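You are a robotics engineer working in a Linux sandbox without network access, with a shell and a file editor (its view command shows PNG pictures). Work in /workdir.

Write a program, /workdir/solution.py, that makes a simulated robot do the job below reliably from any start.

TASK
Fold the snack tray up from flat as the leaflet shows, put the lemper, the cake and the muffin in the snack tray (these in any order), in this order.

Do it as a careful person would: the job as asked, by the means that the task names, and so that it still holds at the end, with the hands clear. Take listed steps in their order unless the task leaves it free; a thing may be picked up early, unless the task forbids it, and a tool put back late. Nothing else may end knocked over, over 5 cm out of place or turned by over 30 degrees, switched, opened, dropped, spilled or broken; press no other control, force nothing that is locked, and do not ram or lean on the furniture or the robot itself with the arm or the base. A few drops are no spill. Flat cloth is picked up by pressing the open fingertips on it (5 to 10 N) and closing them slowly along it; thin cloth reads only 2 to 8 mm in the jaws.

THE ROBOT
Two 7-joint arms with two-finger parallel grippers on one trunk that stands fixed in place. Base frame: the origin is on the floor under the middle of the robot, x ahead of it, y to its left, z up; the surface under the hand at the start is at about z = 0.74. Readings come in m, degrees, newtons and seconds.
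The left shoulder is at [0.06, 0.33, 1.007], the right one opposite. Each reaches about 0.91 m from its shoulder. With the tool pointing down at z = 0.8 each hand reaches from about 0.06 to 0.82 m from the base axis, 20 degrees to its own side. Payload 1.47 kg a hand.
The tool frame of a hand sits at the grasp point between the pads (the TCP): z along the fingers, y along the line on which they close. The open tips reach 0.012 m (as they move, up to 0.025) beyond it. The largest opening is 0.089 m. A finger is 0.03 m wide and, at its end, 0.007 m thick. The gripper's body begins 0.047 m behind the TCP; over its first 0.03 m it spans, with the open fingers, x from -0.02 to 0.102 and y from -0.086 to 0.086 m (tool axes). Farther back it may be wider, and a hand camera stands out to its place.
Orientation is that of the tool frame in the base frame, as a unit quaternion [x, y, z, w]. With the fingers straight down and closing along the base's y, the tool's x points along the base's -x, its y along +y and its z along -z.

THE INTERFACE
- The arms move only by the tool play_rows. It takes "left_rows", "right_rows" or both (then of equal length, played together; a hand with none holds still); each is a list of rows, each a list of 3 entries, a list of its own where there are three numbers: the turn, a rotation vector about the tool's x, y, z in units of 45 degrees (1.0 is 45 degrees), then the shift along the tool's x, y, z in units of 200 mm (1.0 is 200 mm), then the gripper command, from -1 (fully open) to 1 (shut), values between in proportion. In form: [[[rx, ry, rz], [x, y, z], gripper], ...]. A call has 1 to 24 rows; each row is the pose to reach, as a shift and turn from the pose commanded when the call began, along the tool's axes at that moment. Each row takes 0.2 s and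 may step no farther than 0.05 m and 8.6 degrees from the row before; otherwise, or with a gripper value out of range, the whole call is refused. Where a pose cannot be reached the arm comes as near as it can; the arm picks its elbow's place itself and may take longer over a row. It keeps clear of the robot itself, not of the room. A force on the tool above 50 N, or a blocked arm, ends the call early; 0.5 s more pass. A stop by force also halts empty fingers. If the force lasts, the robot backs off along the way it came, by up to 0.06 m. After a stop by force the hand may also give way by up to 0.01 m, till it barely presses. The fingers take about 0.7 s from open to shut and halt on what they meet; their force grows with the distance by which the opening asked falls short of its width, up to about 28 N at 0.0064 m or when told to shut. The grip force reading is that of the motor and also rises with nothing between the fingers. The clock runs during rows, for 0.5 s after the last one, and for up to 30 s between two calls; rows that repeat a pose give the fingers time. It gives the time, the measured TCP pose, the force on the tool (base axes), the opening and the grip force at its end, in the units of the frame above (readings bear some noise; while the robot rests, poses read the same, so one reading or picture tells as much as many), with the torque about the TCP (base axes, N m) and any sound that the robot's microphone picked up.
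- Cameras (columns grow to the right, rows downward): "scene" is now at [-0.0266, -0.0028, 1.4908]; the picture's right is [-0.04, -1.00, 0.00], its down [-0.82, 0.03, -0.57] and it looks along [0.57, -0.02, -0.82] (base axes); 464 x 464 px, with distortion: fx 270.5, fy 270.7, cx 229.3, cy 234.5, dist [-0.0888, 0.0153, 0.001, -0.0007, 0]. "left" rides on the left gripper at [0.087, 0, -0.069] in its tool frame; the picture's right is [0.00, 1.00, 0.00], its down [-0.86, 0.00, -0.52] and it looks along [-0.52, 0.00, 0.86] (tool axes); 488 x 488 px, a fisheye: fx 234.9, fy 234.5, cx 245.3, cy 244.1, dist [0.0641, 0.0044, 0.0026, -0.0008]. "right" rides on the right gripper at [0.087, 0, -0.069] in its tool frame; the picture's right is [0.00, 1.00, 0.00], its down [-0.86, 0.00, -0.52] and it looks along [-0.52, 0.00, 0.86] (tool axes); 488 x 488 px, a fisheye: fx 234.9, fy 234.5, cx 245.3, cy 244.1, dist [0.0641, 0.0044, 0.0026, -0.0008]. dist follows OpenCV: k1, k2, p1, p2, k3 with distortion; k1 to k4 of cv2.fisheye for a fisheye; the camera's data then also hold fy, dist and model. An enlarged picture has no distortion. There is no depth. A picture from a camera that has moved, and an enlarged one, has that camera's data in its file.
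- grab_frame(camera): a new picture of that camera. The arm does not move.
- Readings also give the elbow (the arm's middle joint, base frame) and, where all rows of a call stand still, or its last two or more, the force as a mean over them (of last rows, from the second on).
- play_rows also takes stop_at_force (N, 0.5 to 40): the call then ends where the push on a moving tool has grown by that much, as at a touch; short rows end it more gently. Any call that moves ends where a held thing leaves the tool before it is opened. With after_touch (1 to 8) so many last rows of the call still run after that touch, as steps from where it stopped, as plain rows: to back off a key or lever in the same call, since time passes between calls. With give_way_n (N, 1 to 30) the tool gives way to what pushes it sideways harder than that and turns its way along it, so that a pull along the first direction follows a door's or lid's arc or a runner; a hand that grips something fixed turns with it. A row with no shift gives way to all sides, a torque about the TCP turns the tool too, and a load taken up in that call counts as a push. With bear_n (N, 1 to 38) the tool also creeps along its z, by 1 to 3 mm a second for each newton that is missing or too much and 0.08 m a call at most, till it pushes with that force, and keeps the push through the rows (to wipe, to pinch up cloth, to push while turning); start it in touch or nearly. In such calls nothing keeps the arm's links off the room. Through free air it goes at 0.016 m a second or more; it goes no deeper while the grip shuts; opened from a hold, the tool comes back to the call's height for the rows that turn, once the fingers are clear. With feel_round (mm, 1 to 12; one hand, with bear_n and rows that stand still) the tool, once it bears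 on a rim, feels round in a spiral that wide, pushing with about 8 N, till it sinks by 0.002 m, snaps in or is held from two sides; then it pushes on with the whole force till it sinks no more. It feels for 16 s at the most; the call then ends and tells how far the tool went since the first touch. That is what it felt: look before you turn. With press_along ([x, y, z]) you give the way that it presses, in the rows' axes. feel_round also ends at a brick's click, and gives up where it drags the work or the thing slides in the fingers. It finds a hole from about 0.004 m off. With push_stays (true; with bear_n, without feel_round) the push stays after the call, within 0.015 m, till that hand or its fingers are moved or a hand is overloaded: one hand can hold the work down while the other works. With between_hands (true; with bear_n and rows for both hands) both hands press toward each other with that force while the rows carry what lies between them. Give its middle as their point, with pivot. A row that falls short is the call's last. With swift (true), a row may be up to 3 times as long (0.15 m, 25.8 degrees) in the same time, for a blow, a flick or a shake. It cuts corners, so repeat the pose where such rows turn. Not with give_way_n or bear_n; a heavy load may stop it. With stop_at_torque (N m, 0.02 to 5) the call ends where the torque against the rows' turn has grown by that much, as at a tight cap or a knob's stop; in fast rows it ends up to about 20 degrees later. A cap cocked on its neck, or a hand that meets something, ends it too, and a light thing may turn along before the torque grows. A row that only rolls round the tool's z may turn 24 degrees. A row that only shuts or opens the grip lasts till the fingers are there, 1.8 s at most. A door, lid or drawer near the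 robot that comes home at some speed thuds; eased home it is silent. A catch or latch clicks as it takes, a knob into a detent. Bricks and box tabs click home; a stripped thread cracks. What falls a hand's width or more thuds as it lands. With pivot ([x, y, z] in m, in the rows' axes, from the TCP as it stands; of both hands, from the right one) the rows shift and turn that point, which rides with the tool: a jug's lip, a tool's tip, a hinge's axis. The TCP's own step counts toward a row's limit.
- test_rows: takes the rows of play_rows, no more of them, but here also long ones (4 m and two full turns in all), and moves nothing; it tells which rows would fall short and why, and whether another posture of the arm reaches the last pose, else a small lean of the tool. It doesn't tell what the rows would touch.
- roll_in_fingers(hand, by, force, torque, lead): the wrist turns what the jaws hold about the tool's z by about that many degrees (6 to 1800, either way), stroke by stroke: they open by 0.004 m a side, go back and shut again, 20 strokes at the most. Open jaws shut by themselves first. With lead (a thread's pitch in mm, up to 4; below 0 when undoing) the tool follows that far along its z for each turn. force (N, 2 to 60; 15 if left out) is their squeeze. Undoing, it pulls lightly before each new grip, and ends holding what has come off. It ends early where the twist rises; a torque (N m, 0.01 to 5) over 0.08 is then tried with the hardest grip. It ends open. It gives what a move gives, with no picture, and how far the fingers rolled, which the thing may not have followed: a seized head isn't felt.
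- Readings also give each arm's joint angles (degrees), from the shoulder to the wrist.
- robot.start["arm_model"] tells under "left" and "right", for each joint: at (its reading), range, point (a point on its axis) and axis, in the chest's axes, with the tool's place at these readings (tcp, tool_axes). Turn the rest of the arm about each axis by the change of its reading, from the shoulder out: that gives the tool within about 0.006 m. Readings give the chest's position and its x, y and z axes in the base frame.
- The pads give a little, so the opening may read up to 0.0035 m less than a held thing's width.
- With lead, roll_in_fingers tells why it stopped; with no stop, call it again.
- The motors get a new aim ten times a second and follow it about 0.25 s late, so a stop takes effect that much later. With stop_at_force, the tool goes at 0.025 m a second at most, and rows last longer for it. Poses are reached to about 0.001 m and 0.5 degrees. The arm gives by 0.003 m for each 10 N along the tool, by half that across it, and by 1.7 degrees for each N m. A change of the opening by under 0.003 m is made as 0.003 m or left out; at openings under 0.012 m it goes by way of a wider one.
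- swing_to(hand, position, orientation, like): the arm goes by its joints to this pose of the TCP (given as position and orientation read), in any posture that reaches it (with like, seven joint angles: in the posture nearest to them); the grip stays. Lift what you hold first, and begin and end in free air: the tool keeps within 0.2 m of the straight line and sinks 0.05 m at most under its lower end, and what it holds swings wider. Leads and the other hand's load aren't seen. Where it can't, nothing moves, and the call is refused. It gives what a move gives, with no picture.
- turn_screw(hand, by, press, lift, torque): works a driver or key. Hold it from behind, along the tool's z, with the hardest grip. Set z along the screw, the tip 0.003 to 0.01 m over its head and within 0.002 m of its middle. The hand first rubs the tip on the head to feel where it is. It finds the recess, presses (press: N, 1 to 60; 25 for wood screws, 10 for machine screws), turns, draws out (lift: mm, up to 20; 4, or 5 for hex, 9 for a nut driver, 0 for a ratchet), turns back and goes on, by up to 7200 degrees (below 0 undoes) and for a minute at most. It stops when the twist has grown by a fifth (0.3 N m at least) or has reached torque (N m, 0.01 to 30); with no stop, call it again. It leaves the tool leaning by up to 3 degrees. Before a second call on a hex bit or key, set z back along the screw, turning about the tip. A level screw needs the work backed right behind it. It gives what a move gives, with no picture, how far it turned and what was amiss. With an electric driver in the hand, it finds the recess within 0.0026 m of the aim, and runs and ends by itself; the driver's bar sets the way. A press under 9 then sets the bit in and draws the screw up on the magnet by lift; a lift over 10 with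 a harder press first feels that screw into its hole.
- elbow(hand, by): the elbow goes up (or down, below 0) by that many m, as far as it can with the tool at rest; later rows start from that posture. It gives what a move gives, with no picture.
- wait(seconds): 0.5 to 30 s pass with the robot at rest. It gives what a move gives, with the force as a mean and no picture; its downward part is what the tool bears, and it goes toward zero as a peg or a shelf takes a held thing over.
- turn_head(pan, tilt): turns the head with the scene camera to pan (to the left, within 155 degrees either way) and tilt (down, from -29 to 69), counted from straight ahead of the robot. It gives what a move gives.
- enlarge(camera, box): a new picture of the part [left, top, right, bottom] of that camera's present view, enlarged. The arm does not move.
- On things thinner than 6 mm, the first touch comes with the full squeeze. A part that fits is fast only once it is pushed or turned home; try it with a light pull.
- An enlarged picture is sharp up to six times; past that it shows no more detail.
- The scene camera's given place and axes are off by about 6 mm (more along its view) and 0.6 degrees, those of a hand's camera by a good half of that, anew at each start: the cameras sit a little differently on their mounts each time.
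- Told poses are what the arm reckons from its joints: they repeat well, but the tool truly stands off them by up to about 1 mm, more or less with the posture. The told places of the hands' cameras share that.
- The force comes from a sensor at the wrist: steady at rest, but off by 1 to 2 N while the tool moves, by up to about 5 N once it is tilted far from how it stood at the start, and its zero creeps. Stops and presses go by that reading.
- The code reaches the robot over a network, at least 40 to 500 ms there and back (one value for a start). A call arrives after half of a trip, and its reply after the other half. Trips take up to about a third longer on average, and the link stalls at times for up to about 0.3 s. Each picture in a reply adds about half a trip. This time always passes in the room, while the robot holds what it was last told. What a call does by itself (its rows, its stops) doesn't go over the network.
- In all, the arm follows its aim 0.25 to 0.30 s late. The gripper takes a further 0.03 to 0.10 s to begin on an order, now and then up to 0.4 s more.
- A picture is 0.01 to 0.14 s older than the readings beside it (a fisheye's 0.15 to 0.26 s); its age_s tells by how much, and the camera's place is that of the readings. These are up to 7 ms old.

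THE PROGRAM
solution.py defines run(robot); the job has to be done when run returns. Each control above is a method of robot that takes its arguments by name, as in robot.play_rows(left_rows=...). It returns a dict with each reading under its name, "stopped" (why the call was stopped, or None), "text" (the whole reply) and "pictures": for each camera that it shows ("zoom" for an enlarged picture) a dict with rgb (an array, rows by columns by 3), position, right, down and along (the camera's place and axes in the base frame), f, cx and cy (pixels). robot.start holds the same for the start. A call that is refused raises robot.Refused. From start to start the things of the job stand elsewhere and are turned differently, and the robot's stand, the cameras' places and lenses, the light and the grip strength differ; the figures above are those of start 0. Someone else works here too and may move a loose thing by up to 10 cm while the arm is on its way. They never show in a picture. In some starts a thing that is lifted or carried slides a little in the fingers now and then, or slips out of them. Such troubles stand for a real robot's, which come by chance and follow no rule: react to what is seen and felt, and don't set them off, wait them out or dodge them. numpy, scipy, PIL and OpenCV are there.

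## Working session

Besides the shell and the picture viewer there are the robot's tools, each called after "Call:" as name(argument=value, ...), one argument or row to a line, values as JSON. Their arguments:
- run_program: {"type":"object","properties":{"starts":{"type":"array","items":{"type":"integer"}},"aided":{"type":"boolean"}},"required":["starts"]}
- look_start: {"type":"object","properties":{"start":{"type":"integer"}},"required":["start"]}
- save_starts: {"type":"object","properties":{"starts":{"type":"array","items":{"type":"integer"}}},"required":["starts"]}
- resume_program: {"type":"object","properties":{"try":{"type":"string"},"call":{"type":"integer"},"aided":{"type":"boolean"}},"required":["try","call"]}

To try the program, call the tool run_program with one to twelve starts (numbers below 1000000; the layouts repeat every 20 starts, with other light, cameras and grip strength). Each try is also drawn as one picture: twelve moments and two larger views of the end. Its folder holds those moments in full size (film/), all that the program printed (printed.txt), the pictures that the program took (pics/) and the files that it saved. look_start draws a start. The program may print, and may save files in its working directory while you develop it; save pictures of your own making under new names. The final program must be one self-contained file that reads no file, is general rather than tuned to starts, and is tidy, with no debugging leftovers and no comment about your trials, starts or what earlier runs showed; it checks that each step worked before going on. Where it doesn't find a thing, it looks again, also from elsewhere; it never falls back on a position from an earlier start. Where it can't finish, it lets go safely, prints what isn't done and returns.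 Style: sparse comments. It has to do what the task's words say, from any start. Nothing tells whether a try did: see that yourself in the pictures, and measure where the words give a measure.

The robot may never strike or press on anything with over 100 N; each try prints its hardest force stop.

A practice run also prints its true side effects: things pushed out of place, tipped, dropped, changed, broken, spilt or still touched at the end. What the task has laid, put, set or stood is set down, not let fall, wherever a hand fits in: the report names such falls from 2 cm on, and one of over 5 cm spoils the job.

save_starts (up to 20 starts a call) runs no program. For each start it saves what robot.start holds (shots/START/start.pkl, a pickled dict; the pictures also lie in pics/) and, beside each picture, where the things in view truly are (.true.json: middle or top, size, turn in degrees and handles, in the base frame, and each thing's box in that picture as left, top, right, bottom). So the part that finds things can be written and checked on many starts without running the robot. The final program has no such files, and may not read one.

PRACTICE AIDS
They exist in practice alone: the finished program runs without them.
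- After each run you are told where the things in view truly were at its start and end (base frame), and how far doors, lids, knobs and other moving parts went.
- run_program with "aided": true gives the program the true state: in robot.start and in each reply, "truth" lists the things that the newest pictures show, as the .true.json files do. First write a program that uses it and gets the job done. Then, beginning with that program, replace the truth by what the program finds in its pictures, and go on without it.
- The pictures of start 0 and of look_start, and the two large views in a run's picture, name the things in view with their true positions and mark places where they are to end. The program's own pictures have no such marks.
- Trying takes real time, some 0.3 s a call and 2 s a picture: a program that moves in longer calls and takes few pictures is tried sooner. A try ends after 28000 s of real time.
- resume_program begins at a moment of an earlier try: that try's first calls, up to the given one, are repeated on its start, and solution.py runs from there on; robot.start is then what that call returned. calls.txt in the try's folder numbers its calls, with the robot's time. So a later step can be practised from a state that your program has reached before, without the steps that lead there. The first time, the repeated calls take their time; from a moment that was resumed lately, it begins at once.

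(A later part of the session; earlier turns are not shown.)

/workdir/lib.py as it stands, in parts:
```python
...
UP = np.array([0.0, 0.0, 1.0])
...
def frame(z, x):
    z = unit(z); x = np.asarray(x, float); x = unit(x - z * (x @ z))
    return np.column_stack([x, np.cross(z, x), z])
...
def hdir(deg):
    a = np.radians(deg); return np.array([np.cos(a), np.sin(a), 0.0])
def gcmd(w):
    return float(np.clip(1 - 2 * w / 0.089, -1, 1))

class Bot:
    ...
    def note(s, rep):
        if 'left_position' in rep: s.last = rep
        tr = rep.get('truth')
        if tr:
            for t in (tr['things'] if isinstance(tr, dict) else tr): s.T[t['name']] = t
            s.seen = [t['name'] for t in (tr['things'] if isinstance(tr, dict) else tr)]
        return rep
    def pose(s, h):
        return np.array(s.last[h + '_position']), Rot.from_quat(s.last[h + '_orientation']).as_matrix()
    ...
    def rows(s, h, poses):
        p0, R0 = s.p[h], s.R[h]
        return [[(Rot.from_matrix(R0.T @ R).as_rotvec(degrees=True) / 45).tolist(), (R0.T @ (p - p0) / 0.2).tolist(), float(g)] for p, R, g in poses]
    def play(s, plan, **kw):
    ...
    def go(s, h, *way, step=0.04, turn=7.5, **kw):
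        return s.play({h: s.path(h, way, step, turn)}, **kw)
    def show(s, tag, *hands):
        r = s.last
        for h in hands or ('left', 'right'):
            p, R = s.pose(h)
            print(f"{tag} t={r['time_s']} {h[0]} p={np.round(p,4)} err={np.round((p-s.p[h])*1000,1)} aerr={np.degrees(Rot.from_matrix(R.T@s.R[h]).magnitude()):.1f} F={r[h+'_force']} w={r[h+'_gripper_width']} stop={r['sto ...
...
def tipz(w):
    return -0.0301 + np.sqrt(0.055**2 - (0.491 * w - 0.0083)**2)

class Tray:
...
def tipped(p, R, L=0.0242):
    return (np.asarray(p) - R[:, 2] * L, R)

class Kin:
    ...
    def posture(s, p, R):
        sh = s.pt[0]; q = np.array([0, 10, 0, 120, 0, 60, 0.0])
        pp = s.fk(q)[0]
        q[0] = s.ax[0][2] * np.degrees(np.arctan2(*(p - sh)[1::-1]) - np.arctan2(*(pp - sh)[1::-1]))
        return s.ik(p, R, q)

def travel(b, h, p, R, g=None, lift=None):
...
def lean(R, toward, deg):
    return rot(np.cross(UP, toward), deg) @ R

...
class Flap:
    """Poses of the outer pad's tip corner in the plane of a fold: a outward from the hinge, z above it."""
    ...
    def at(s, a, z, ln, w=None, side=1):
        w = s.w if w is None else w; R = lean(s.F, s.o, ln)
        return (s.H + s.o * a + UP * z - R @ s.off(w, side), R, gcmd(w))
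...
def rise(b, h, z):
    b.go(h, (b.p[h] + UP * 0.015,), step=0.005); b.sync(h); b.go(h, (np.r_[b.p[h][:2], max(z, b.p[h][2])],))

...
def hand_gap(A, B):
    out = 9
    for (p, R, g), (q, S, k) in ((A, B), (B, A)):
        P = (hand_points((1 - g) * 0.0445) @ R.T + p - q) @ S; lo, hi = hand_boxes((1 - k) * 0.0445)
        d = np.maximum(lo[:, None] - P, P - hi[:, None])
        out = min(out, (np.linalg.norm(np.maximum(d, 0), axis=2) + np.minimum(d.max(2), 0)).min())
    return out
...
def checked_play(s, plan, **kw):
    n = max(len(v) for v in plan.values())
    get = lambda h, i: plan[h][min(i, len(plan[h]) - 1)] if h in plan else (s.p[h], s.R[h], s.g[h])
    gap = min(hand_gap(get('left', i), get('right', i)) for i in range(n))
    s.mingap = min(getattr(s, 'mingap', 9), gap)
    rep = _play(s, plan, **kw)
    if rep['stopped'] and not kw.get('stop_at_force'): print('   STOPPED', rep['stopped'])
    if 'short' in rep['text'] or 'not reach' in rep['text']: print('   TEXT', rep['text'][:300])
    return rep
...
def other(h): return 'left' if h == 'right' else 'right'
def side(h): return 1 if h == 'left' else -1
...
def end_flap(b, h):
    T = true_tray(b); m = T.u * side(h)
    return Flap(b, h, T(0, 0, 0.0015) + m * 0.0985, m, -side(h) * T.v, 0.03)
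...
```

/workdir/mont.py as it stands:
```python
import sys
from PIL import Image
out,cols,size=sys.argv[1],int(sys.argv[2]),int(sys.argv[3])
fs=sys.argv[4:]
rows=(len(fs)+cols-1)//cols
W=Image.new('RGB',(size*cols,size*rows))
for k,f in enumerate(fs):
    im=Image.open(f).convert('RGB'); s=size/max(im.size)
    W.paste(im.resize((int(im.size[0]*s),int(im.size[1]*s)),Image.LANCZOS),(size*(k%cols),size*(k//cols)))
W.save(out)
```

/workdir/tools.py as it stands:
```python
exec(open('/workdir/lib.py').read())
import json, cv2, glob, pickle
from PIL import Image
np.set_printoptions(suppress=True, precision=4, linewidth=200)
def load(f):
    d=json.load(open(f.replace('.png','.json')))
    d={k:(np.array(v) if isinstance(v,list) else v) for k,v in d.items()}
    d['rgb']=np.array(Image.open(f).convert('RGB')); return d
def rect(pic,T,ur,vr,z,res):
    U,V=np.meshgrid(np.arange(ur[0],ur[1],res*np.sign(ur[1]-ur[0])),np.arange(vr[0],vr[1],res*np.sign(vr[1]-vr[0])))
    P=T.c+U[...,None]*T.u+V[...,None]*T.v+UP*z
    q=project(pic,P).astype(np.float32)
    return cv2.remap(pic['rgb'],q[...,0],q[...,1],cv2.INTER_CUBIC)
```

View /workdir/v/a.png

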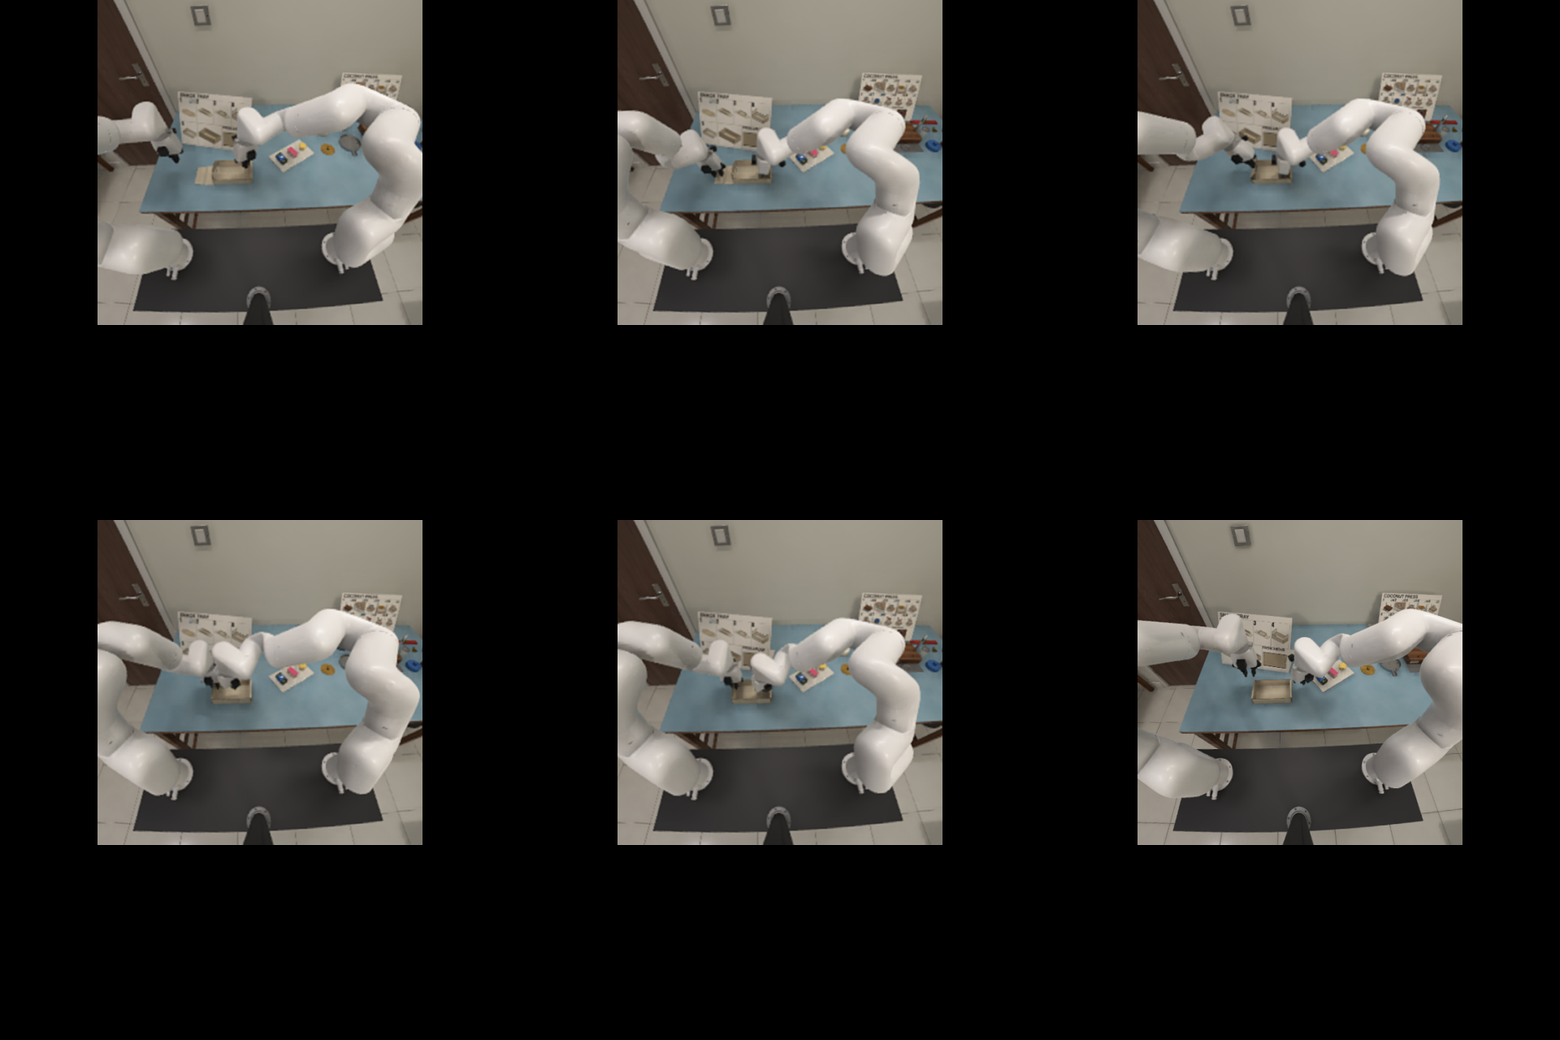

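```bash
cd /workdir; for r in 033 034 035; do echo == $r; tail -14 runs/${r}_start18/printed.txt | cut -c1-190; sed -n '/^def run/,$p' runs/${r}_start18/solution.py | cut -c1-200 | tail -14; done; grep -n "" runs/037_start18/calls.txt | sed -n '160,176p'
```

```text
== 033
down tip=[-27.6  44.4] F=[1.3 1.2] w=0.0444 [20.6, 16.4, 123.3, 81.8, 82.0] [0.43, 0.118] 
down tip=[-28.  42.] F=[1.1 1. ] w=0.0308 [20.4, 15.2, 127.8, 84.4, 84.7] [0.43, 0.118] 
down tip=[-28.7  31.9] F=[0.3 0.8] w=0.0304 [11.9, 13.3, 127.0, 85.8, 85.7] [0.43, 0.118] 
down tip=[-24.4  21.9] F=[-0.4  1.2] w=0.0262 [5.7, 13.3, 133.9, 85.8, 85.7] [0.43, 0.118] 
down tip=[-18.2  16.9] F=[-0.6  1.3] w=0.0192 [2.6, 13.5, 139.7, 86.6, 86.5] [0.43, 0.118] 
down tip=[-11.9  14.3] F=[-0.9  0.9] w=0.0133 [3.7, 13.1, 143.8, 86.5, 86.4] [0.43, 0.118] 
down tip=[-9.2 14.8] F=[-0.8  0.8] w=0.0101 [5.6, 13.0, 143.4, 86.9, 86.8] [0.43, 0.118] 
 t=262.2 gap=64 [0.43, 0.118, 0.741] 94.0 0 bw=85 fw=82 lbe=87 lfe=87 liw=143 low=6 lwt=13 rbe=76 rfe=75 riw=-0 row=0 rwt=-0
pinch tip=[-6.1 14.7] F=[0.7 0.2] w=0.0046 [10.5, 13.0, 144.8, 89.5, 89.5] [0.43, 0.118] 
pinch tip=[-5.3 14.7] F=[0.1 1.4] w=0.0032 [10.9, 13.0, 144.9, 90.2, 90.1] [0.43, 0.118] 
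push tip=[-5.4 14.7] F=[1.8 7.4] w=0.0032 [10.8, 13.0, 144.9, 90.3, 90.2] [0.43, 0.118] 
push tip=[-6.4 14.4] F=[ 2.8 12.2] w=0.0032 [10.8, 12.8, 145.4, 91.5, 91.4] [0.43, 0.118] 
open tip=[-14.5  10.6] F=[-1.8  1.2] w=0.0196 [-0.0, 11.8, 148.8, 84.2, 84.0] [0.43, 0.118] 
 t=268.8 gap=74 [0.43, 0.118, 0.741] 94.0 0 bw=85 fw=82 lbe=84 lfe=84 liw=149 low=-0 lwt=12 rbe=76 rfe=75 riw=-0 row=0 rwt=-0
def run(robot):
    b = Bot(robot); b.g['left']=1.0; b.g['right']=gcmd(0.03)
    f = end_flap(b,'right'); names = end_names('right')
    P = roll(f, names); robot.grab_frame(camera='right'); angles(b)
    for w in (5, 0):
        b.play({'right':[P(-3.25-w/2, 13, 0, w)]*3}); st2(f, 'pinch', names, -1)
    for z in (10, 7):
        b.go('right', P(-3.25, z, 0, 0), step=0.001); st2(f, 'push', names, -1)
    b.go('right', P(-13, 9, 0, 20)); st2(f, 'open', names, -1); robot.grab_frame(camera='right'); angles(b)
== 034
down tip=[-27.8  41.8] F=[0.5 1.7] w=0.0311 [87.5, 15.6, 102.8, 89.0, 88.9, 81.9, 79.4] [0.43, 0.118] 
   STOPPED stopped in row 3 (right hand): the held thing left the tool; the commanded pose is now the measured one
down tip=[-28.7  32.2] F=[0.1 1.7] w=0.0301 [89.8, 16.1, 115.3, 89.5, 89.5, 81.9, 79.4] [0.43, 0.118] stopped in row 3 (right hand): the held thing left the tool; the commanded pose is now t
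down tip=[-25.1  21.6] F=[-0.6  3.3] w=0.0262 [90.4, 18.2, 128.0, 89.9, 89.9, 81.9, 79.4] [0.43, 0.118] 
down tip=[-18.8  18.5] F=[0.1 7.1] w=0.0199 [90.5, 32.1, 125.8, 90.0, 89.9, 81.9, 79.7] [0.43, 0.118] 
down tip=[-15.9  16.3] F=[-1.3  5.5] w=0.0171 [90.5, 39.5, 124.7, 89.9, 89.9, 82.0, 79.9] [0.43, 0.118] 
down tip=[-11.7  14.6] F=[-2.8  2.5] w=0.0129 [90.5, 49.2, 123.2, 89.9, 89.9, 82.1, 80.5] [0.43, 0.118] 
 t=266.5 gap=64 [0.43, 0.118, 0.741] 94.0 0 bw=82 fw=80 lbe=90 lfe=90 liw=123 low=90 lwt=49 rbe=76 rfe=75 riw=-0 row=0 rwt=-0
pinch tip=[-8.3 13.6] F=[-1.1  2.4] w=0.0095 [90.6, 56.4, 122.2, 90.0, 90.0, 82.2, 81.0] [0.43, 0.118] 
pinch tip=[-7.8 13.3] F=[0.1 1.1] w=0.0091 [90.5, 59.3, 120.1, 89.9, 89.9, 82.2, 81.7] [0.43, 0.118] 
push tip=[-8.  13.3] F=[1.9 7.6] w=0.0091 [90.5, 59.5, 120.0, 90.0, 90.0, 82.2, 81.8] [0.43, 0.118] 
push tip=[-8.  13.3] F=[ 4.1 13.7] w=0.0091 [90.5, 59.9, 119.5, 90.0, 90.0, 82.2, 81.8] [0.43, 0.118] 
open tip=[-13.    8.4] F=[-1.9 -1.5] w=0.0196 [90.1, 53.6, 118.2, 89.6, 89.6, 82.2, 81.9] [0.43, 0.118] 
 t=277.0 gap=74 [0.43, 0.118, 0.741] 94.0 0 bw=82 fw=82 lbe=90 lfe=90 liw=118 low=90 lwt=54 rbe=76 rfe=75 riw=-0 row=0 rwt=-0
def run(robot):
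    b = Bot(robot); b.g['left']=1.0; b.g['right']=gcmd(0.03)
    f = end_flap(b,'right'); names = end_names('right')
    P = roll(f, names); robot.grab_frame(camera='right'); angles(b)
    for w in (5, 0):
        b.play({'right':[P(-3.25-w/2, 13, 0, w)]*3}); st2(f, 'pinch', names, -1)
    for z in (10, 7):
        b.go('right', P(-3.25, z, 0, 0), step=0.001); st2(f, 'push', names, -1)
    b.go('right', P(-13, 9, 0, 20)); st2(f, 'open', names, -1); robot.grab_frame(camera='right'); angles(b)
== 035
bear 15 tip=[-8.  13.2] F=[ 5.2 16.9] w=0.0091 [90.5, 60.0, 119.4, 90.0, 90.0, 82.2, 81.8] [0.43, 0.118] 
bear 22 tip=[-7.8 11.7] F=[ 6.5 20.7] w=0.0091 [90.5, 60.5, 119.0, 89.9, 89.9, 82.3, 81.9] [0.43, 0.118] 
bear 28 tip=[-7.8 11.7] F=[ 9.2 29.1] w=0.0091 [90.5, 60.7, 118.8, 89.9, 90.0, 82.3, 81.9] [0.43, 0.118] 
bear 34 tip=[-7.9 11.6] F=[11.3 34.9] w=0.0091 [90.5, 61.4, 118.2, 89.9, 89.9, 82.3, 82.0] [0.43, 0.118] 
bear 38 tip=[-7.9  9.7] F=[11.6 35.3] w=0.0091 [90.4, 62.3, 117.3, 89.8, 89.8, 82.3, 82.1] [0.43, 0.118] 
open tip=[-18.5  -0.9] F=[-0.7  6.3] w=0.0231 [90.1, 57.5, 117.0, 89.6, 89.6, 82.3, 82.1] [0.43, 0.118] 
open tip=[-29.7   7.8] F=[-2.8 -2.5] w=0.0409 [87.3, 45.2, 102.9, 89.0, 88.9, 82.3, 82.1] [0.43, 0.118] 
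up tip=[-27.3  64.6] F=[ 0.3 -0.5] w=0.0399 [51.7, 34.6, 70.9, 80.7, 80.6, 82.3, 82.1] [0.43, 0.118] 
top 6 tip=[-0.9 43.2] F=[-0.6  0.4] w=0.0 [26.1, 36.9, 87.8, 77.2, 73.4, 82.3, 82.1] [0.43, 0.118] 
top 12 tip=[-3.1 42.5] F=[ 1.5 12.3] w=0.0 [28.0, 37.6, 88.2, 77.2, 77.0, 82.3, 81.9] [0.43, 0.118] 
top 18 tip=[-3.3 42.3] F=[ 2.4 17.9] w=0.0 [28.2, 37.8, 88.2, 77.8, 78.0, 82.4, 82.2] [0.43, 0.118] 
top 24 tip=[-4.7 42.1] F=[ 2.9 24.9] w=0.0 [29.7, 38.0, 88.3, 81.2, 81.5, 82.4, 82.3] [0.43, 0.118] 
top 30 tip=[-5.6 42.1] F=[ 3.1 29.7] w=0.0 [30.4, 38.4, 88.3, 83.4, 83.7, 82.8, 82.6] [0.43, 0.118] 
up tip=[-1.3 62.6] F=[-0.2 -0.7] w=0.0 [36.4, 33.3, 71.8, 77.2, 75.3, 84.0, 82.6] [0.43, 0.118] 
    b = Bot(robot); b.g['left']=1.0; h='right'; b.g[h]=1.0
    f = end_flap(b,h); names = end_names(h)
    def P(a, z, ln=0, w=0): return f.at(a / 1000, z / 1000, ln, w / 1000, side=-1)
    st2(f,'start',names,-1)
    for N in (15, 22, 28, 34, 40-2):
        b.play({h:[(b.p[h],b.R[h],1.0)]*3}, bear_n=N, press_along=[0,0,1]); st2(f, f'bear {N}', names, -1)
        if f.now()[1]<0.006: break
    b.go(h, P(-16, 13, 0, 22)); b.play({h:[P(-16, 13, 0, 22)]}); b.sync(h); st2(f, 'open', names, -1)
    b.go(h, P(-30, 13, 0, 40), step=0.005); st2(f, 'open', names, -1)
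    b.go(h, P(-30, 70, 0, 40)); st2(f, 'up', names, -1); robot.grab_frame(camera=h)
    b.play({h:[P(-30, 70, 0, 0)]}); b.go(h, P(-3, 58, 0, 0))
    for N in (6, 12, 18, 24, 30):
        bear(b, h, [(b.p[h],b.R[h],1.0)]*4, N, -UP); st2(f, f'top {N}', names, -1)
    rise(b, h, 0.83); st2(f, 'up', names, -1); robot.grab_frame(camera=h)
160:160 333.5 s play_rows
161:161 335.9 s play_rows
162:162 337.1 s play_rows
163:163 338.7 s play_rows
164:164 340.1 s play_rows
165:165 341.3 s play_rows
166:166 342.3 s play_rows
167:167 343.5 s play_rows
168:168 344.7 s play_rows
169:169 345.9 s play_rows
170:170 347.0 s play_rows
171:171 348.0 s play_rows
172:172 349.1 s play_rows
173:173 350.4 s play_rows
174:174 351.6 s play_rows
175:175 355.8 s play_rows
176:176 356.6 s play_rows
```

```bash
cd /workdir; python3 - <<'EOF'
s=open('lib.py').read()
s=s.replace("print('   TEXT', rep['text'][:300])","print('   TEXT', [l for l in rep['text'].split('\\n') if 'short' in l or 'reach' in l])")
open('lib.py','w').write(s)
EOF
cat > e.py <<'EOF'
def run(robot):
    b = Bot(robot); b.g['left']=gcmd(0.0125); b.g['right']=1.0; b.shift=np.zeros(3); b.pinN=28
    b.show('start'); print(b.last['right_joint angles'], b.last['left_joint angles'], b.last['left_elbow'], b.last['right_elbow'])
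    f = end_flap(b,'left'); h='left'; k='right'; across = f.F[:, 0]
    R = lean(frame(-UP, -across), -across, 27)
    p, Rw = b.pose(h); mid = f.H + f.o * ((p - f.H) @ f.o)
    edge = mid - across * 0.047 + UP * 0.060; tip = edge - R[:, 0] * 0.015
    K=Kin(robot.start,k); print(K.lim)
    for d in (0.12,0.09,0.06,0.03,0):
        pp,RR=tipped(tip - f.o * d + UP * 0.02*(d>0) - across * 0.01*(d>0), R)
        print(d, pp, K.posture(pp,RR), hand_gap((pp,RR,1.0),(b.p[h],b.R[h],b.g[h])))
        print(robot.test_rows(right_rows=b.rows(k,[(pp,RR,1.0)]))['text'])
EOF
cat lib.py e.py > solution.py
```

```text
(no output)
```

Call:
resume_program(
  try="037_start18",
  call=175,
  aided=true,
)

```text
start 18: the program ran to its end; ended at 356 s after 5 calls; force stops 0; side effects: st box right side is still touched; st box right inner is still touched; picture: runs/038_start18/film.png
truly, at the start (base frame, m): snack tray middle [0.427, 0.116, 0.741], turned 94.0 degrees; lemper middle [0.517, -0.145, 0.766], turned -60.0 degrees; snack tray inside top [0.423, 0.115, 0.743], turned 94.0 degrees; cake middle [0.558, -0.211, 0.765], turned -145.0 degrees; muffin middle [0.599, -0.276, 0.767], turned -148.0 degrees; snack tray front wall middle [0.507, 0.121, 0.741], turned to -0.0 degrees (shut 90.0, open 0.0); snack tray back wall middle [0.347, 0.11, 0.741], turned to -0.0 degrees (shut 90.0, open 0.0); snack tray right outer wall middle [0.418, 0.238, 0.741], turned to 0.0 degrees (shut 90.0, open 0.0); snack tray right front ear middle [0.498, 0.24, 0.741], turned to 0.0 degrees (shut 90.0, open 0.0); snack tray right wall top middle [0.416, 0.265, 0.741], turned to -0.0 degrees (shut 90.0, open 0.0); snack tray right back ear middle [0.339, 0.229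, 0.741], turned to -0.0 degrees (shut 90.0, open 0.0); snack tray left outer wall middle [0.436, -0.007, 0.741], turned to 0.0 degrees (shut 90.0, open 0.0); snack tray left front ear middle [0.514, 0.002, 0.741], turned to -0.0 degrees (shut 90.0, open 0.0); snack tray right inner wall middle [0.414, 0.292, 0.741], turned to -0.0 degrees (shut 90.0, open 0.0); snack tray left back ear middle [0.356, -0.009, 0.741], turned to 0.0 degrees (shut 90.0, open 0.0); snack tray left wall top middle [0.438, -0.034, 0.741], turned to -0.0 degrees (shut 90.0, open 0.0)
truly, at the end (base frame, m): snack tray middle [0.444, 0.119, 0.741], turned 90.0 degrees; lemper middle [0.517, -0.145, 0.766], turned -60.0 degrees; snack tray inside top [0.44, 0.119, 0.743], turned 90.0 degrees; cake middle [0.558, -0.211, 0.765], turned -145.0 degrees; muffin middle [0.599, -0.276, 0.767], turned -148.0 degrees; snack tray right front ear middle [0.477, 0.214, 0.765], turned to 89.4 degrees (shut 90.0, open 0.0); snack tray right wall top middle [0.444, 0.215, 0.789], turned to 91.1 degrees (shut 90.0, open 0.0); snack tray right inner wall middle [0.444, 0.204, 0.767], turned to 70.7 degrees (shut 90.0, open 0.0); snack tray right outer wall middle [0.444, 0.218, 0.766], turned to 88.6 degrees (shut 90.0, open 0.0); snack tray right back ear middle [0.412, 0.214, 0.765], turned to 89.4 degrees (shut 90.0, open 0.0); snack tray front wall middle [0.501, 0.119, 0.766], turned to 88.0 degrees (shut 90.0, open 0.0); snack tray back wall middle [0.387, 0.119, 0.766], turned to 88.0 degrees (shut 90.0, open 0.0); snack tray left wall top middle [0.444, 0.024, 0.789], turned to 93.5 degrees (shut 90.0, open 0.0); snack tray left inner wall middle [0.444, 0.028, 0.765], turned to 85.7 degrees (shut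 90.0, open 0.0); snack tray left outer wall middle [0.444, 0.021, 0.766], turned to 89.4 degrees (shut 90.0, open 0.0); snack tray left front ear middle [0.476, 0.024, 0.765], turned to 89.5 degrees (shut 90.0, open 0.0)
truly, parts that move: snack tray front wall turns from 90 (shut) to 0 (open) degrees: -0 at the start, -0 to 88.1 on the way, 88 at the end; snack tray back wall turns from 90 (shut) to 0 (open) degrees: -0 at the start, -0 to 88.1 on the way, 88 at the end; snack tray right outer wall turns from 90 (shut) to 0 (open) degrees: 0 at the start, 0 to 90.5 on the way, 88.6 at the end; snack tray right front ear turns from 90 (shut) to 0 (open) degrees: 0 at the start, 0 to 90 on the way, 89.4 at the end; snack tray right wall top turns from 90 (shut) to 0 (open) degrees: -0 at the start, -0 to 98.9 on the way, 91.1 at the end; snack tray right back ear turns from 90 (shut) to 0 (open) degrees: -0 at the start, -0 to 90 on the way, 89.4 at the end; snack tray left outer wall turns from 90 (shut) to 0 (open) degrees: 0 at the start, 0 to 89.4 on the way, 89.4 at the end; snack tray left front ear turns from 90 (shut) to 0 (open) degrees: -0 at the start, -0 to 89.5 on the way, 89.5 at the end
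start t=355.8 l p=[0.4761 0.2104 0.7849] err=[0. 0. 0.] aerr=0.0 F=[-1.8, -1.1, 12.6] w=0.0192 stop=None
start t=355.8 r p=[0.4202 0.1014 0.856 ] err=[0. 0. 0.] aerr=0.0 F=[2.6, -3.1, 0.1] w=0.0 stop=None
[36.8, 21.4, 16.9, 111.2, -20.5, 43.2, 35.1] [23.8, 11.4, -7.7, 137.9, 5.1, 29.5, 11.7] [0.162, 0.293, 1.2841] [0.1741, -0.2261, 1.2619]
[[-175.  175.]
 [-116.  118.]
 [-175.  175.]
 [  -3.  181.]
 [-175.  175.]
 [ -95.  178.]
 [-175.  175.]]
0.12 [0.3894 0.0904 0.8499] (array([ 61.6439,  14.6305,  -4.4101, 124.2134, -41.8271,  33.1727, -88.5394]), np.float64(3.095232351877112e-16)) 0.049867636625306945
right hand would fall short: row 1 (row 1: the arm would meet the other arm; short by 0.033 m and 149.0 degrees; another posture of the arm reaches the last pose)
0.09 [0.3894 0.1204 0.8499] (array([ 64.4695,  18.7114,  -5.2125, 118.3595, -39.2334,  35.2527, -89.2905]), np.float64(4.779125246444155e-16)) 0.02910781273800077
right hand would fall short: row 1 (row 1: the arm would meet the other arm; short by 0.037 m and 149.0 degrees; another posture of the arm reaches the last pose)
0.06 [0.3894 0.1504 0.8499] (array([ 66.8553,  22.9348,  -5.8391, 112.1046, -36.6206,  37.499 , -90.2805]), np.float64(4.695747736695179e-16)) 0.022107772293714852
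right hand would fall short: row 1 (row 1: the arm would meet the other arm; short by 0.058 m and 149.0 degrees; another posture of the arm reaches the last pose)
0.03 [0.3894 0.1804 0.8499] (array([ 68.8267,  27.3459,  -6.2901, 105.362 , -34.0595,  39.9825, -91.4369]), np.float64(5.884209511050055e-16)) 0.01858550707527326
right hand would fall short: row 1 (row 1: the arm would meet the other arm; short by 0.085 m and 149.0 degrees; another posture of the arm reaches the last pose)
0 [0.3994 0.2104 0.8299] (array([ 69.9367,  34.6935,  -7.3345,  97.3283, -31.7786,  40.4566, -92.5992]), np.float64(2.1627329012631787e-16)) 0.01588299288185964
right hand would fall short: row 1 (row 1: the arm would meet the other arm; short by 0.114 m and 149.0 degrees; another posture of the arm reaches the last pose)
```

```bash
cd /workdir; cat > t.py <<'EOF'
exec(open('tools.py').read())
st=pickle.load(open('shots/18/start.pkl','rb'))
K={h:Kin(st,h) for h in('left','right')}
print(K['left'].pt, K['left'].ax, K['left'].tcp, K['right'].pt[:2])
def keys(T):
    out=[]
    for s,h in((1,'right'),(-1,'left')):
        o=T.v*s;k=other(h);m=T.u*side(h)
        out.append((f'hold{s}',k,)+tipped(T(0,-0.015*s,0.003),lean(frame(-UP,-o),-m,22)))
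        f=Flap(None,h,T(0,s*0.0565,0)+m*0.065,o,m,0)
        out.append((f'hook{s}',h)+f.at(0.06,0.01,20)[:2]); out.append((f'over{s}',h)+f.at(0.0,0.04,20)[:2]);out.append((f'down{s}',h)+f.at(-0.04,0.013,8)[:2])
    for h in('left','right'):
        k=other(h);m=T.u*side(h)
        out.append((f'ehold{h[0]}',k)+tipped(T(0,0,0.003)-m*0.045,lean(frame(-UP,-m),-m,8)))
        for s in(1,-1): out.append((f'ear{h[0]}{s}',h)+tipped(T(0,s*0.115,0.012)+m*0.125,frame(-UP,m)))
        f=Flap(None,h,T(0,0,0)+m*0.0985,m,-side(h)*T.v,0); ac=f.F[:,0]
        out.append((f'end{h[0]}',h)+f.at(0.116,0.004,20)[:2])
        p,R,g=f.at(-0.005,0.013,0); out.append((f'pinch{h[0]}',h,p+ac*0.031,R))
        out.append((f'press{h[0]}',k)+tipped(f.H-ac*0.034+UP*0.05,lean(frame(-UP,-ac),-ac,27)))
    return out
for yaw in (90,70,110):
  print('yaw',yaw)
  for x in (0.34,0.38,0.42,0.48,0.54,0.60):
    row=''
    for y in (0.05,0.12,0.2,0.26,0.32):
        worst=[]
        for n,h,p,R in keys(Tray([x,y],yaw)):
            q,e=K[h].posture(p,R)
            mg=[(q[3]-30,'str'),(165-q[3],'elb'),(abs(q[5])-10,'wr'),(170-abs(q[6]),'j7')] if e<0.002 else [(-99,'ik')]
            a=min(mg[:3]); worst.append((a[0],n+':'+a[1]))
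        w=min(worst); row+=f'{w[0]:4.0f} {w[1]:14s}'
    print(x,row)
for n,h,p,R in keys(Tray([0.45,0.2],90)): print(n,h,np.round(K[h].posture(p,R)[0]))
EOF
python3 t.py
```

```text
[[0.0599 0.3299 1.007 ]
 [0.0599 0.3299 1.007 ]
 [0.0225 0.3613 1.2959]
 [0.0685 0.3376 1.3044]
 [0.3748 0.175  1.2494]
 [0.3748 0.175  1.2494]
 [0.4417 0.1388 1.1525]] [[ 0.      0.     -1.    ]
 [ 0.6429  0.766   0.    ]
 [ 0.1278 -0.1072 -0.986 ]
 [ 0.4634  0.8854 -0.0363]
 [-0.8166  0.4426  0.3706]
 [ 0.4763  0.8793 -0.0005]
 [-0.0008  0.001   1.    ]] [0.4418 0.1386 1.0027] [[ 0.0601 -0.3301  1.007 ]
 [ 0.0601 -0.3301  1.007 ]]
yaw 90
0.34  -13 earl1:elb      -99 earl1:ik       -99 earl1:ik       -99 earl1:ik       -99 earl1:ik      
0.38   -7 earl1:elb      -13 earl1:elb      -99 earl1:ik       -15 earl1:elb      -99 pressl:ik     
0.42   -0 earl1:elb       -6 earl1:elb       -9 earl1:elb       -8 earl1:elb      -99 pressl:ik     
0.48    8 hook1:wr         5 earl1:elb        3 earl1:elb      -99 pressl:ik      -99 earr-1:ik     
0.54  -99 pressr:ik       11 pressr:str       7 earr-1:str     -99 earr-1:ik      -99 earr-1:ik     
0.6  -99 hook-1:ik      -99 earr-1:ik      -99 earr-1:ik      -99 earr-1:ik      -99 down1:ik      
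yaw 70
0.34  -99 endr:ik        -14 earl1:elb      -15 earl1:elb      -99 pressl:ik      -99 pressl:ik     
0.38   -9 endr:elb        -7 hold-1:wr       -7 earl1:elb      -99 pressl:ik      -99 pressl:ik     
0.42   -8 hold-1:wr       -4 hold-1:wr       -9 endr:wr        -99 pressl:ik      -99 pressl:ik     
0.48   -1 hold-1:wr        1 endr:wr        -99 pressl:ik      -99 pressl:ik      -99 pressl:ik     
0.54  -99 hook-1:ik      -99 hook-1:ik      -99 pressl:ik      -99 pressl:ik      -99 down1:ik      
0.6  -99 hook-1:ik      -99 hook-1:ik      -99 hook-1:ik      -99 earr-1:ik      -99 down1:ik      
yaw 110
0.34  -99 endl:ik        -99 earl1:ik       -99 earl1:ik       -99 earl1:ik       -99 earl1:ik      
0.38  -10 endl:elb       -15 earl1:elb      -99 earl1:ik       -99 earl1:ik       -99 earl1:ik      
0.42   -3 hook1:wr        -9 earl1:elb      -15 earl1:elb      -16 earl1:elb      -99 earr-1:ik     
0.48   -6 hook1:wr        -2 hook1:wr       -99 earr-1:ik      -99 earr-1:ik      -99 earr-1:ik     
0.54  -99 pressr:ik      -99 earr-1:ik      -99 earr-1:ik      -99 earr-1:ik      -99 down1:ik      
0.6  -99 earr-1:ik      -99 earr-1:ik      -99 earr-1:ik      -99 earr-1:ik      -99 down1:ik      
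hold1 left [  6.  14.   5. 139.  44.  30. -29.]
hook1 right [  71.   26.   -8.  120.  -32.   29. -178.]
over1 right [ 65.  26.  -6. 115. -28.  32. 172.]
down1 right [ 55.  35.  -2. 103.  -8.  38. 150.]
hold-1 right [  44.   40.    9.  102.   21.   22. -148.]
hook-1 left [ 6. 39.  0. 93.  2. 68. 95.]
over-1 left [  7.  26.   0. 109.   2.  65.  96.]
down-1 left [  8.  14.   0. 133.   2.  41.  97.]
eholdl right [ 48.  39.   2.  97.   7.  37. 135.]
earl1 left [  1. -12.   0. 168.  -0.  24.  91.]
earl-1 left [  1.  24.  -0. 120.   0.  36.  91.]
endl left [-24.  14.   3. 136.  28.  40. -44.]
pinchl left [  5.  12.  -0. 139.   0.  30.   5.]
pressl right [ 72.  53.  -7.  69. -25.  50. -97.]
eholdr left [  8.  10.   2. 145.  18.  25.  84.]
earr1 right [ 56.  21.  -0. 124.   0.  35. 146.]
earr-1 right [ 39.  47.  -0.  80.   0.  53. 129.]
endr right [ 27.  21.   9. 131.  39.  21. 180.]
pinchr right [  51.   33.    0.  105.   -0.   42. -129.]
pressr left [22. 34.  2. 94. 10. 76. 19.]
```

```bash
cd /workdir; ls v/ pics | head -60; ls runs/002*/pics | head -20
```

```text
pics:

v/:
a.png
all.png
b.png
layouts.png
scenes0.png
scenes1.png
000_left.json
000_left.png
000_right.json
000_right.png
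000_scene.json
000_scene.png
001_zoom.json
001_zoom.png
002_zoom.json
002_zoom.png
003_zoom.json
003_zoom.png
004_zoom.json
004_zoom.png
005_zoom.json
005_zoom.png
006_zoom.json
006_zoom.png
007_zoom.json
007_zoom.png
```

```bash
cd /workdir; python3 mont.py v/a.png 4 400 runs/002*/pics/00[1-8]_zoom.png
```

```text
(no output)
```

View /workdir/v/a.png

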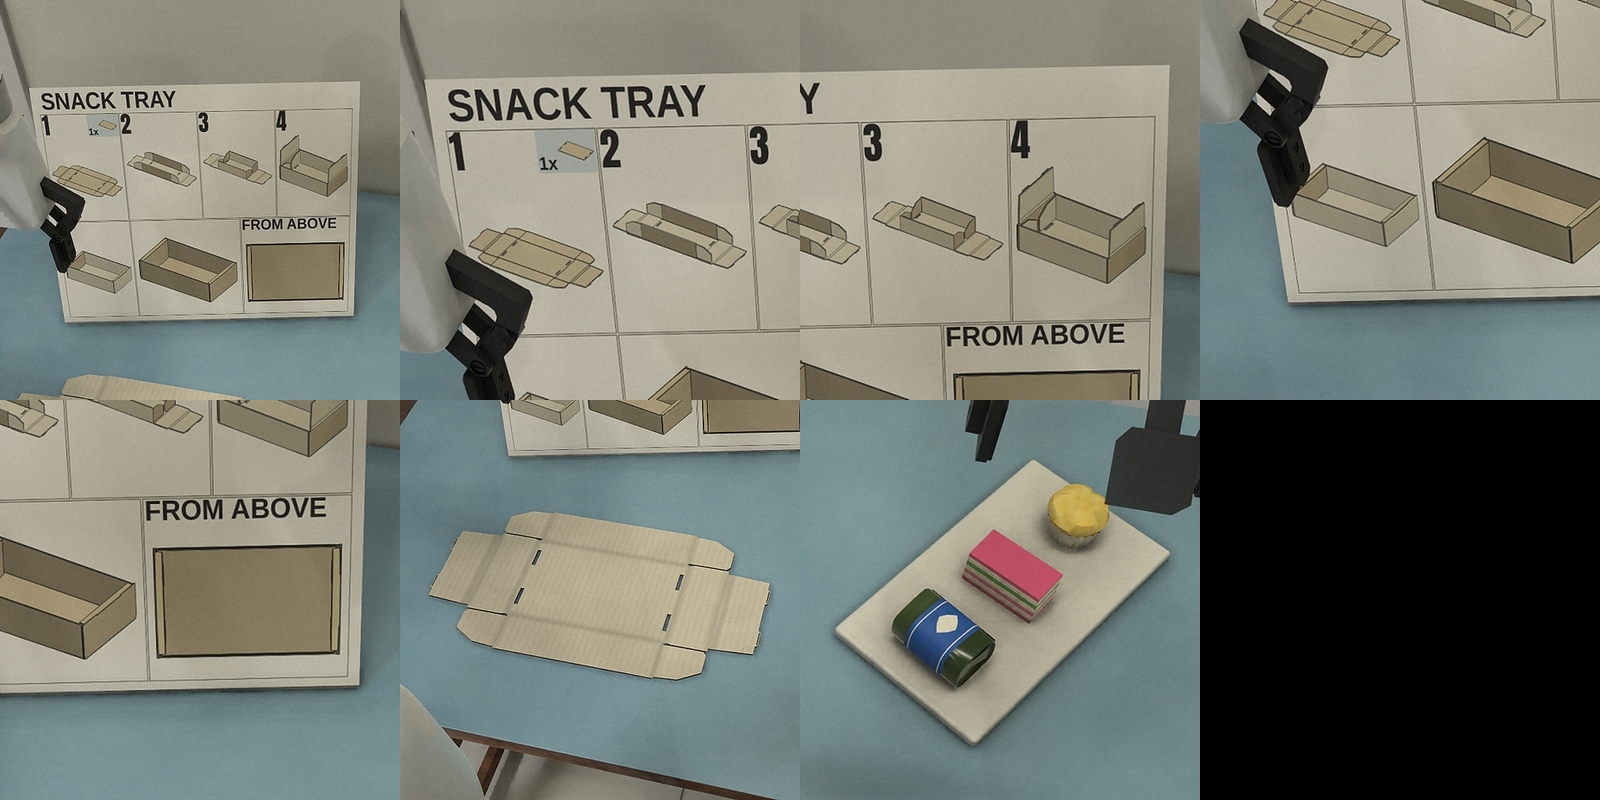

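```bash
cd /workdir; tail -2 runs/037_start18/calls.txt; python3 - <<'EOF'
import json,glob
for s in range(20):
    T={}
    for f in glob.glob(f'shots/{s}/pics/*.true.json'):
        for t in json.load(open(f))['things']: T[t['name']]=t
    print(s,[(T[n]['size'],T[n]['foot_top_z'],T[n]['yaw']) for n in('lemper','cake','muffin') if n in T], T['snack tray']['size'])
EOF
cat > e.py <<'EOF'
def run(robot):
    b = Bot(robot); h='right'
    rise(b,'left',1.0)
    for name, wd, ang, sq in (('cake',0.030,90,(6,3,0,-3)),('lemper',0.038,0,(6,3,0,-3)),('muffin',0.044,0,(6,3,0,-3))):
        t=b.T[name]; c=np.array(t['centre']); y=hdir(t['yaw']+ang)
        x=np.cross(y,-UP); x=x if x[1]<0 else -x
        R=frame(-UP,x); p=np.r_[c[:2],0.754+tipz(wd)]
        travel(b,h,p,R,gcmd(wd+0.02),lift=0.87)
        for d in sq:
            r=b.play({h:[(p,R,gcmd(wd+d/1000))]*3}); print(name,d,r[h+'_gripper_width'],r[h+'_grip_force'],r[h+'_force'],b.T[name]['centre'],b.T[name]['size'],r['stopped'])
        robot.grab_frame(camera=h)
        r=b.go(h,(p+UP*0.02,),step=0.005); r=b.note(robot.wait(seconds=1.0)); b.note(robot.grab_frame(camera=h)); print(' lifted',r[h+'_gripper_width'],r[h+'_grip_force'],r[h+'_force'],b.T[name])
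        b.go(h,(p,),step=0.005); b.play({h:[(p,R,gcmd(wd+0.02))]*2}); rise(b,h,0.87)
EOF
cat lib.py e.py > solution.py
```

```text
197 385.8 s play_rows
198 387.0 s play_rows
0 [([0.038, 0.06, 0.034], [0.749, 0.783], 174.0), ([0.06, 0.03, 0.032], [0.749, 0.78], 89.0), ([0.044, 0.043, 0.036], [0.749, 0.785], 86.0)] [0.196, 0.113, 0.003]
1 [([0.038, 0.06, 0.034], [0.749, 0.783], 10.0), ([0.06, 0.03, 0.032], [0.749, 0.78], -75.0), ([0.044, 0.043, 0.036], [0.749, 0.785], -78.0)] [0.196, 0.113, 0.003]
2 [([0.038, 0.06, 0.034], [0.749, 0.783], -138.0), ([0.06, 0.03, 0.032], [0.749, 0.78], 137.0), ([0.044, 0.043, 0.036], [0.749, 0.785], 134.0)] [0.196, 0.113, 0.003]
3 [([0.038, 0.06, 0.034], [0.749, 0.783], 24.0), ([0.06, 0.03, 0.032], [0.749, 0.78], -61.0), ([0.044, 0.043, 0.036], [0.749, 0.785], -64.0)] [0.196, 0.113, 0.003]
4 [([0.038, 0.06, 0.034], [0.749, 0.783], -156.0), ([0.06, 0.03, 0.032], [0.749, 0.78], 119.0), ([0.044, 0.043, 0.036], [0.749, 0.785], 116.0)] [0.196, 0.113, 0.003]
5 [([0.038, 0.06, 0.034], [0.749, 0.783], 87.0), ([0.06, 0.03, 0.032], [0.749, 0.78], 2.0), ([0.044, 0.043, 0.036], [0.749, 0.785], -1.0)] [0.196, 0.113, 0.003]
6 [([0.038, 0.06, 0.034], [0.749, 0.783], 158.0), ([0.06, 0.03, 0.032], [0.749, 0.78], 73.0), ([0.044, 0.043, 0.036], [0.749, 0.785], 70.0)] [0.196, 0.113, 0.003]
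7 [([0.038, 0.06, 0.034], [0.749, 0.783], -9.0), ([0.06, 0.03, 0.032], [0.749, 0.78], -94.0), ([0.044, 0.043, 0.036], [0.749, 0.785], -97.0)] [0.196, 0.113, 0.003]
8 [([0.038, 0.06, 0.034], [0.749, 0.783], -23.0), ([0.06, 0.03, 0.032], [0.749, 0.78], -108.0), ([0.044, 0.043, 0.036], [0.749, 0.785], -111.0)] [0.196, 0.113, 0.003]
9 [([0.038, 0.06, 0.034], [0.749, 0.783], 146.0), ([0.06, 0.03, 0.032], [0.749, 0.78], 61.0), ([0.044, 0.043, 0.036], [0.749, 0.785], 58.0)] [0.196, 0.113, 0.003]
10 [([0.038, 0.06, 0.034], [0.749, 0.783], -28.0), ([0.06, 0.03, 0.032], [0.749, 0.78], -113.0), ([0.044, 0.043, 0.036], [0.749, 0.785], -116.0)] [0.196, 0.113, 0.003]
11 [([0.038, 0.06, 0.034], [0.749, 0.783], -64.0), ([0.06, 0.03, 0.032], [0.749, 0.78], -149.0), ([0.044, 0.043, 0.036], [0.749, 0.785], -152.0)] [0.196, 0.113, 0.003]
12 [([0.038, 0.06, 0.034], [0.749, 0.783], -53.0), ([0.06, 0.03, 0.032], [0.749, 0.78], -138.0), ([0.044, 0.043, 0.036], [0.749, 0.785], -141.0)] [0.196, 0.113, 0.003]
13 [([0.038, 0.06, 0.034], [0.749, 0.783], 146.0), ([0.06, 0.03, 0.032], [0.749, 0.78], 61.0), ([0.044, 0.043, 0.036], [0.749, 0.785], 58.0)] [0.196, 0.113, 0.003]
14 [([0.038, 0.06, 0.034], [0.749, 0.783], -36.0), ([0.06, 0.03, 0.032], [0.749, 0.78], -121.0), ([0.044, 0.043, 0.036], [0.749, 0.785], -124.0)] [0.196, 0.113, 0.003]
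15 [([0.038, 0.06, 0.034], [0.749, 0.783], 87.0), ([0.06, 0.03, 0.032], [0.749, 0.78], 2.0), ([0.044, 0.043, 0.036], [0.749, 0.785], -1.0)] [0.196, 0.113, 0.003]
16 [([0.038, 0.06, 0.034], [0.749, 0.783], -142.0), ([0.06, 0.03, 0.032], [0.749, 0.78], 133.0), ([0.044, 0.043, 0.036], [0.749, 0.785], 130.0)] [0.196, 0.113, 0.003]
17 [([0.038, 0.06, 0.034], [0.749, 0.783], -119.0), ([0.06, 0.03, 0.032], [0.749, 0.78], 156.0), ([0.044, 0.043, 0.036], [0.749, 0.785], 153.0)] [0.196, 0.113, 0.003]
18 [([0.038, 0.06, 0.034], [0.749, 0.783], -60.0), ([0.06, 0.03, 0.032], [0.749, 0.78], -145.0), ([0.044, 0.043, 0.036], [0.749, 0.785], -148.0)] [0.196, 0.113, 0.003]
19 [([0.038, 0.06, 0.034], [0.749, 0.783], 59.0), ([0.06, 0.03, 0.032], [0.749, 0.78], -26.0), ([0.044, 0.043, 0.036], [0.749, 0.785], -29.0)] [0.196, 0.113, 0.003]
```

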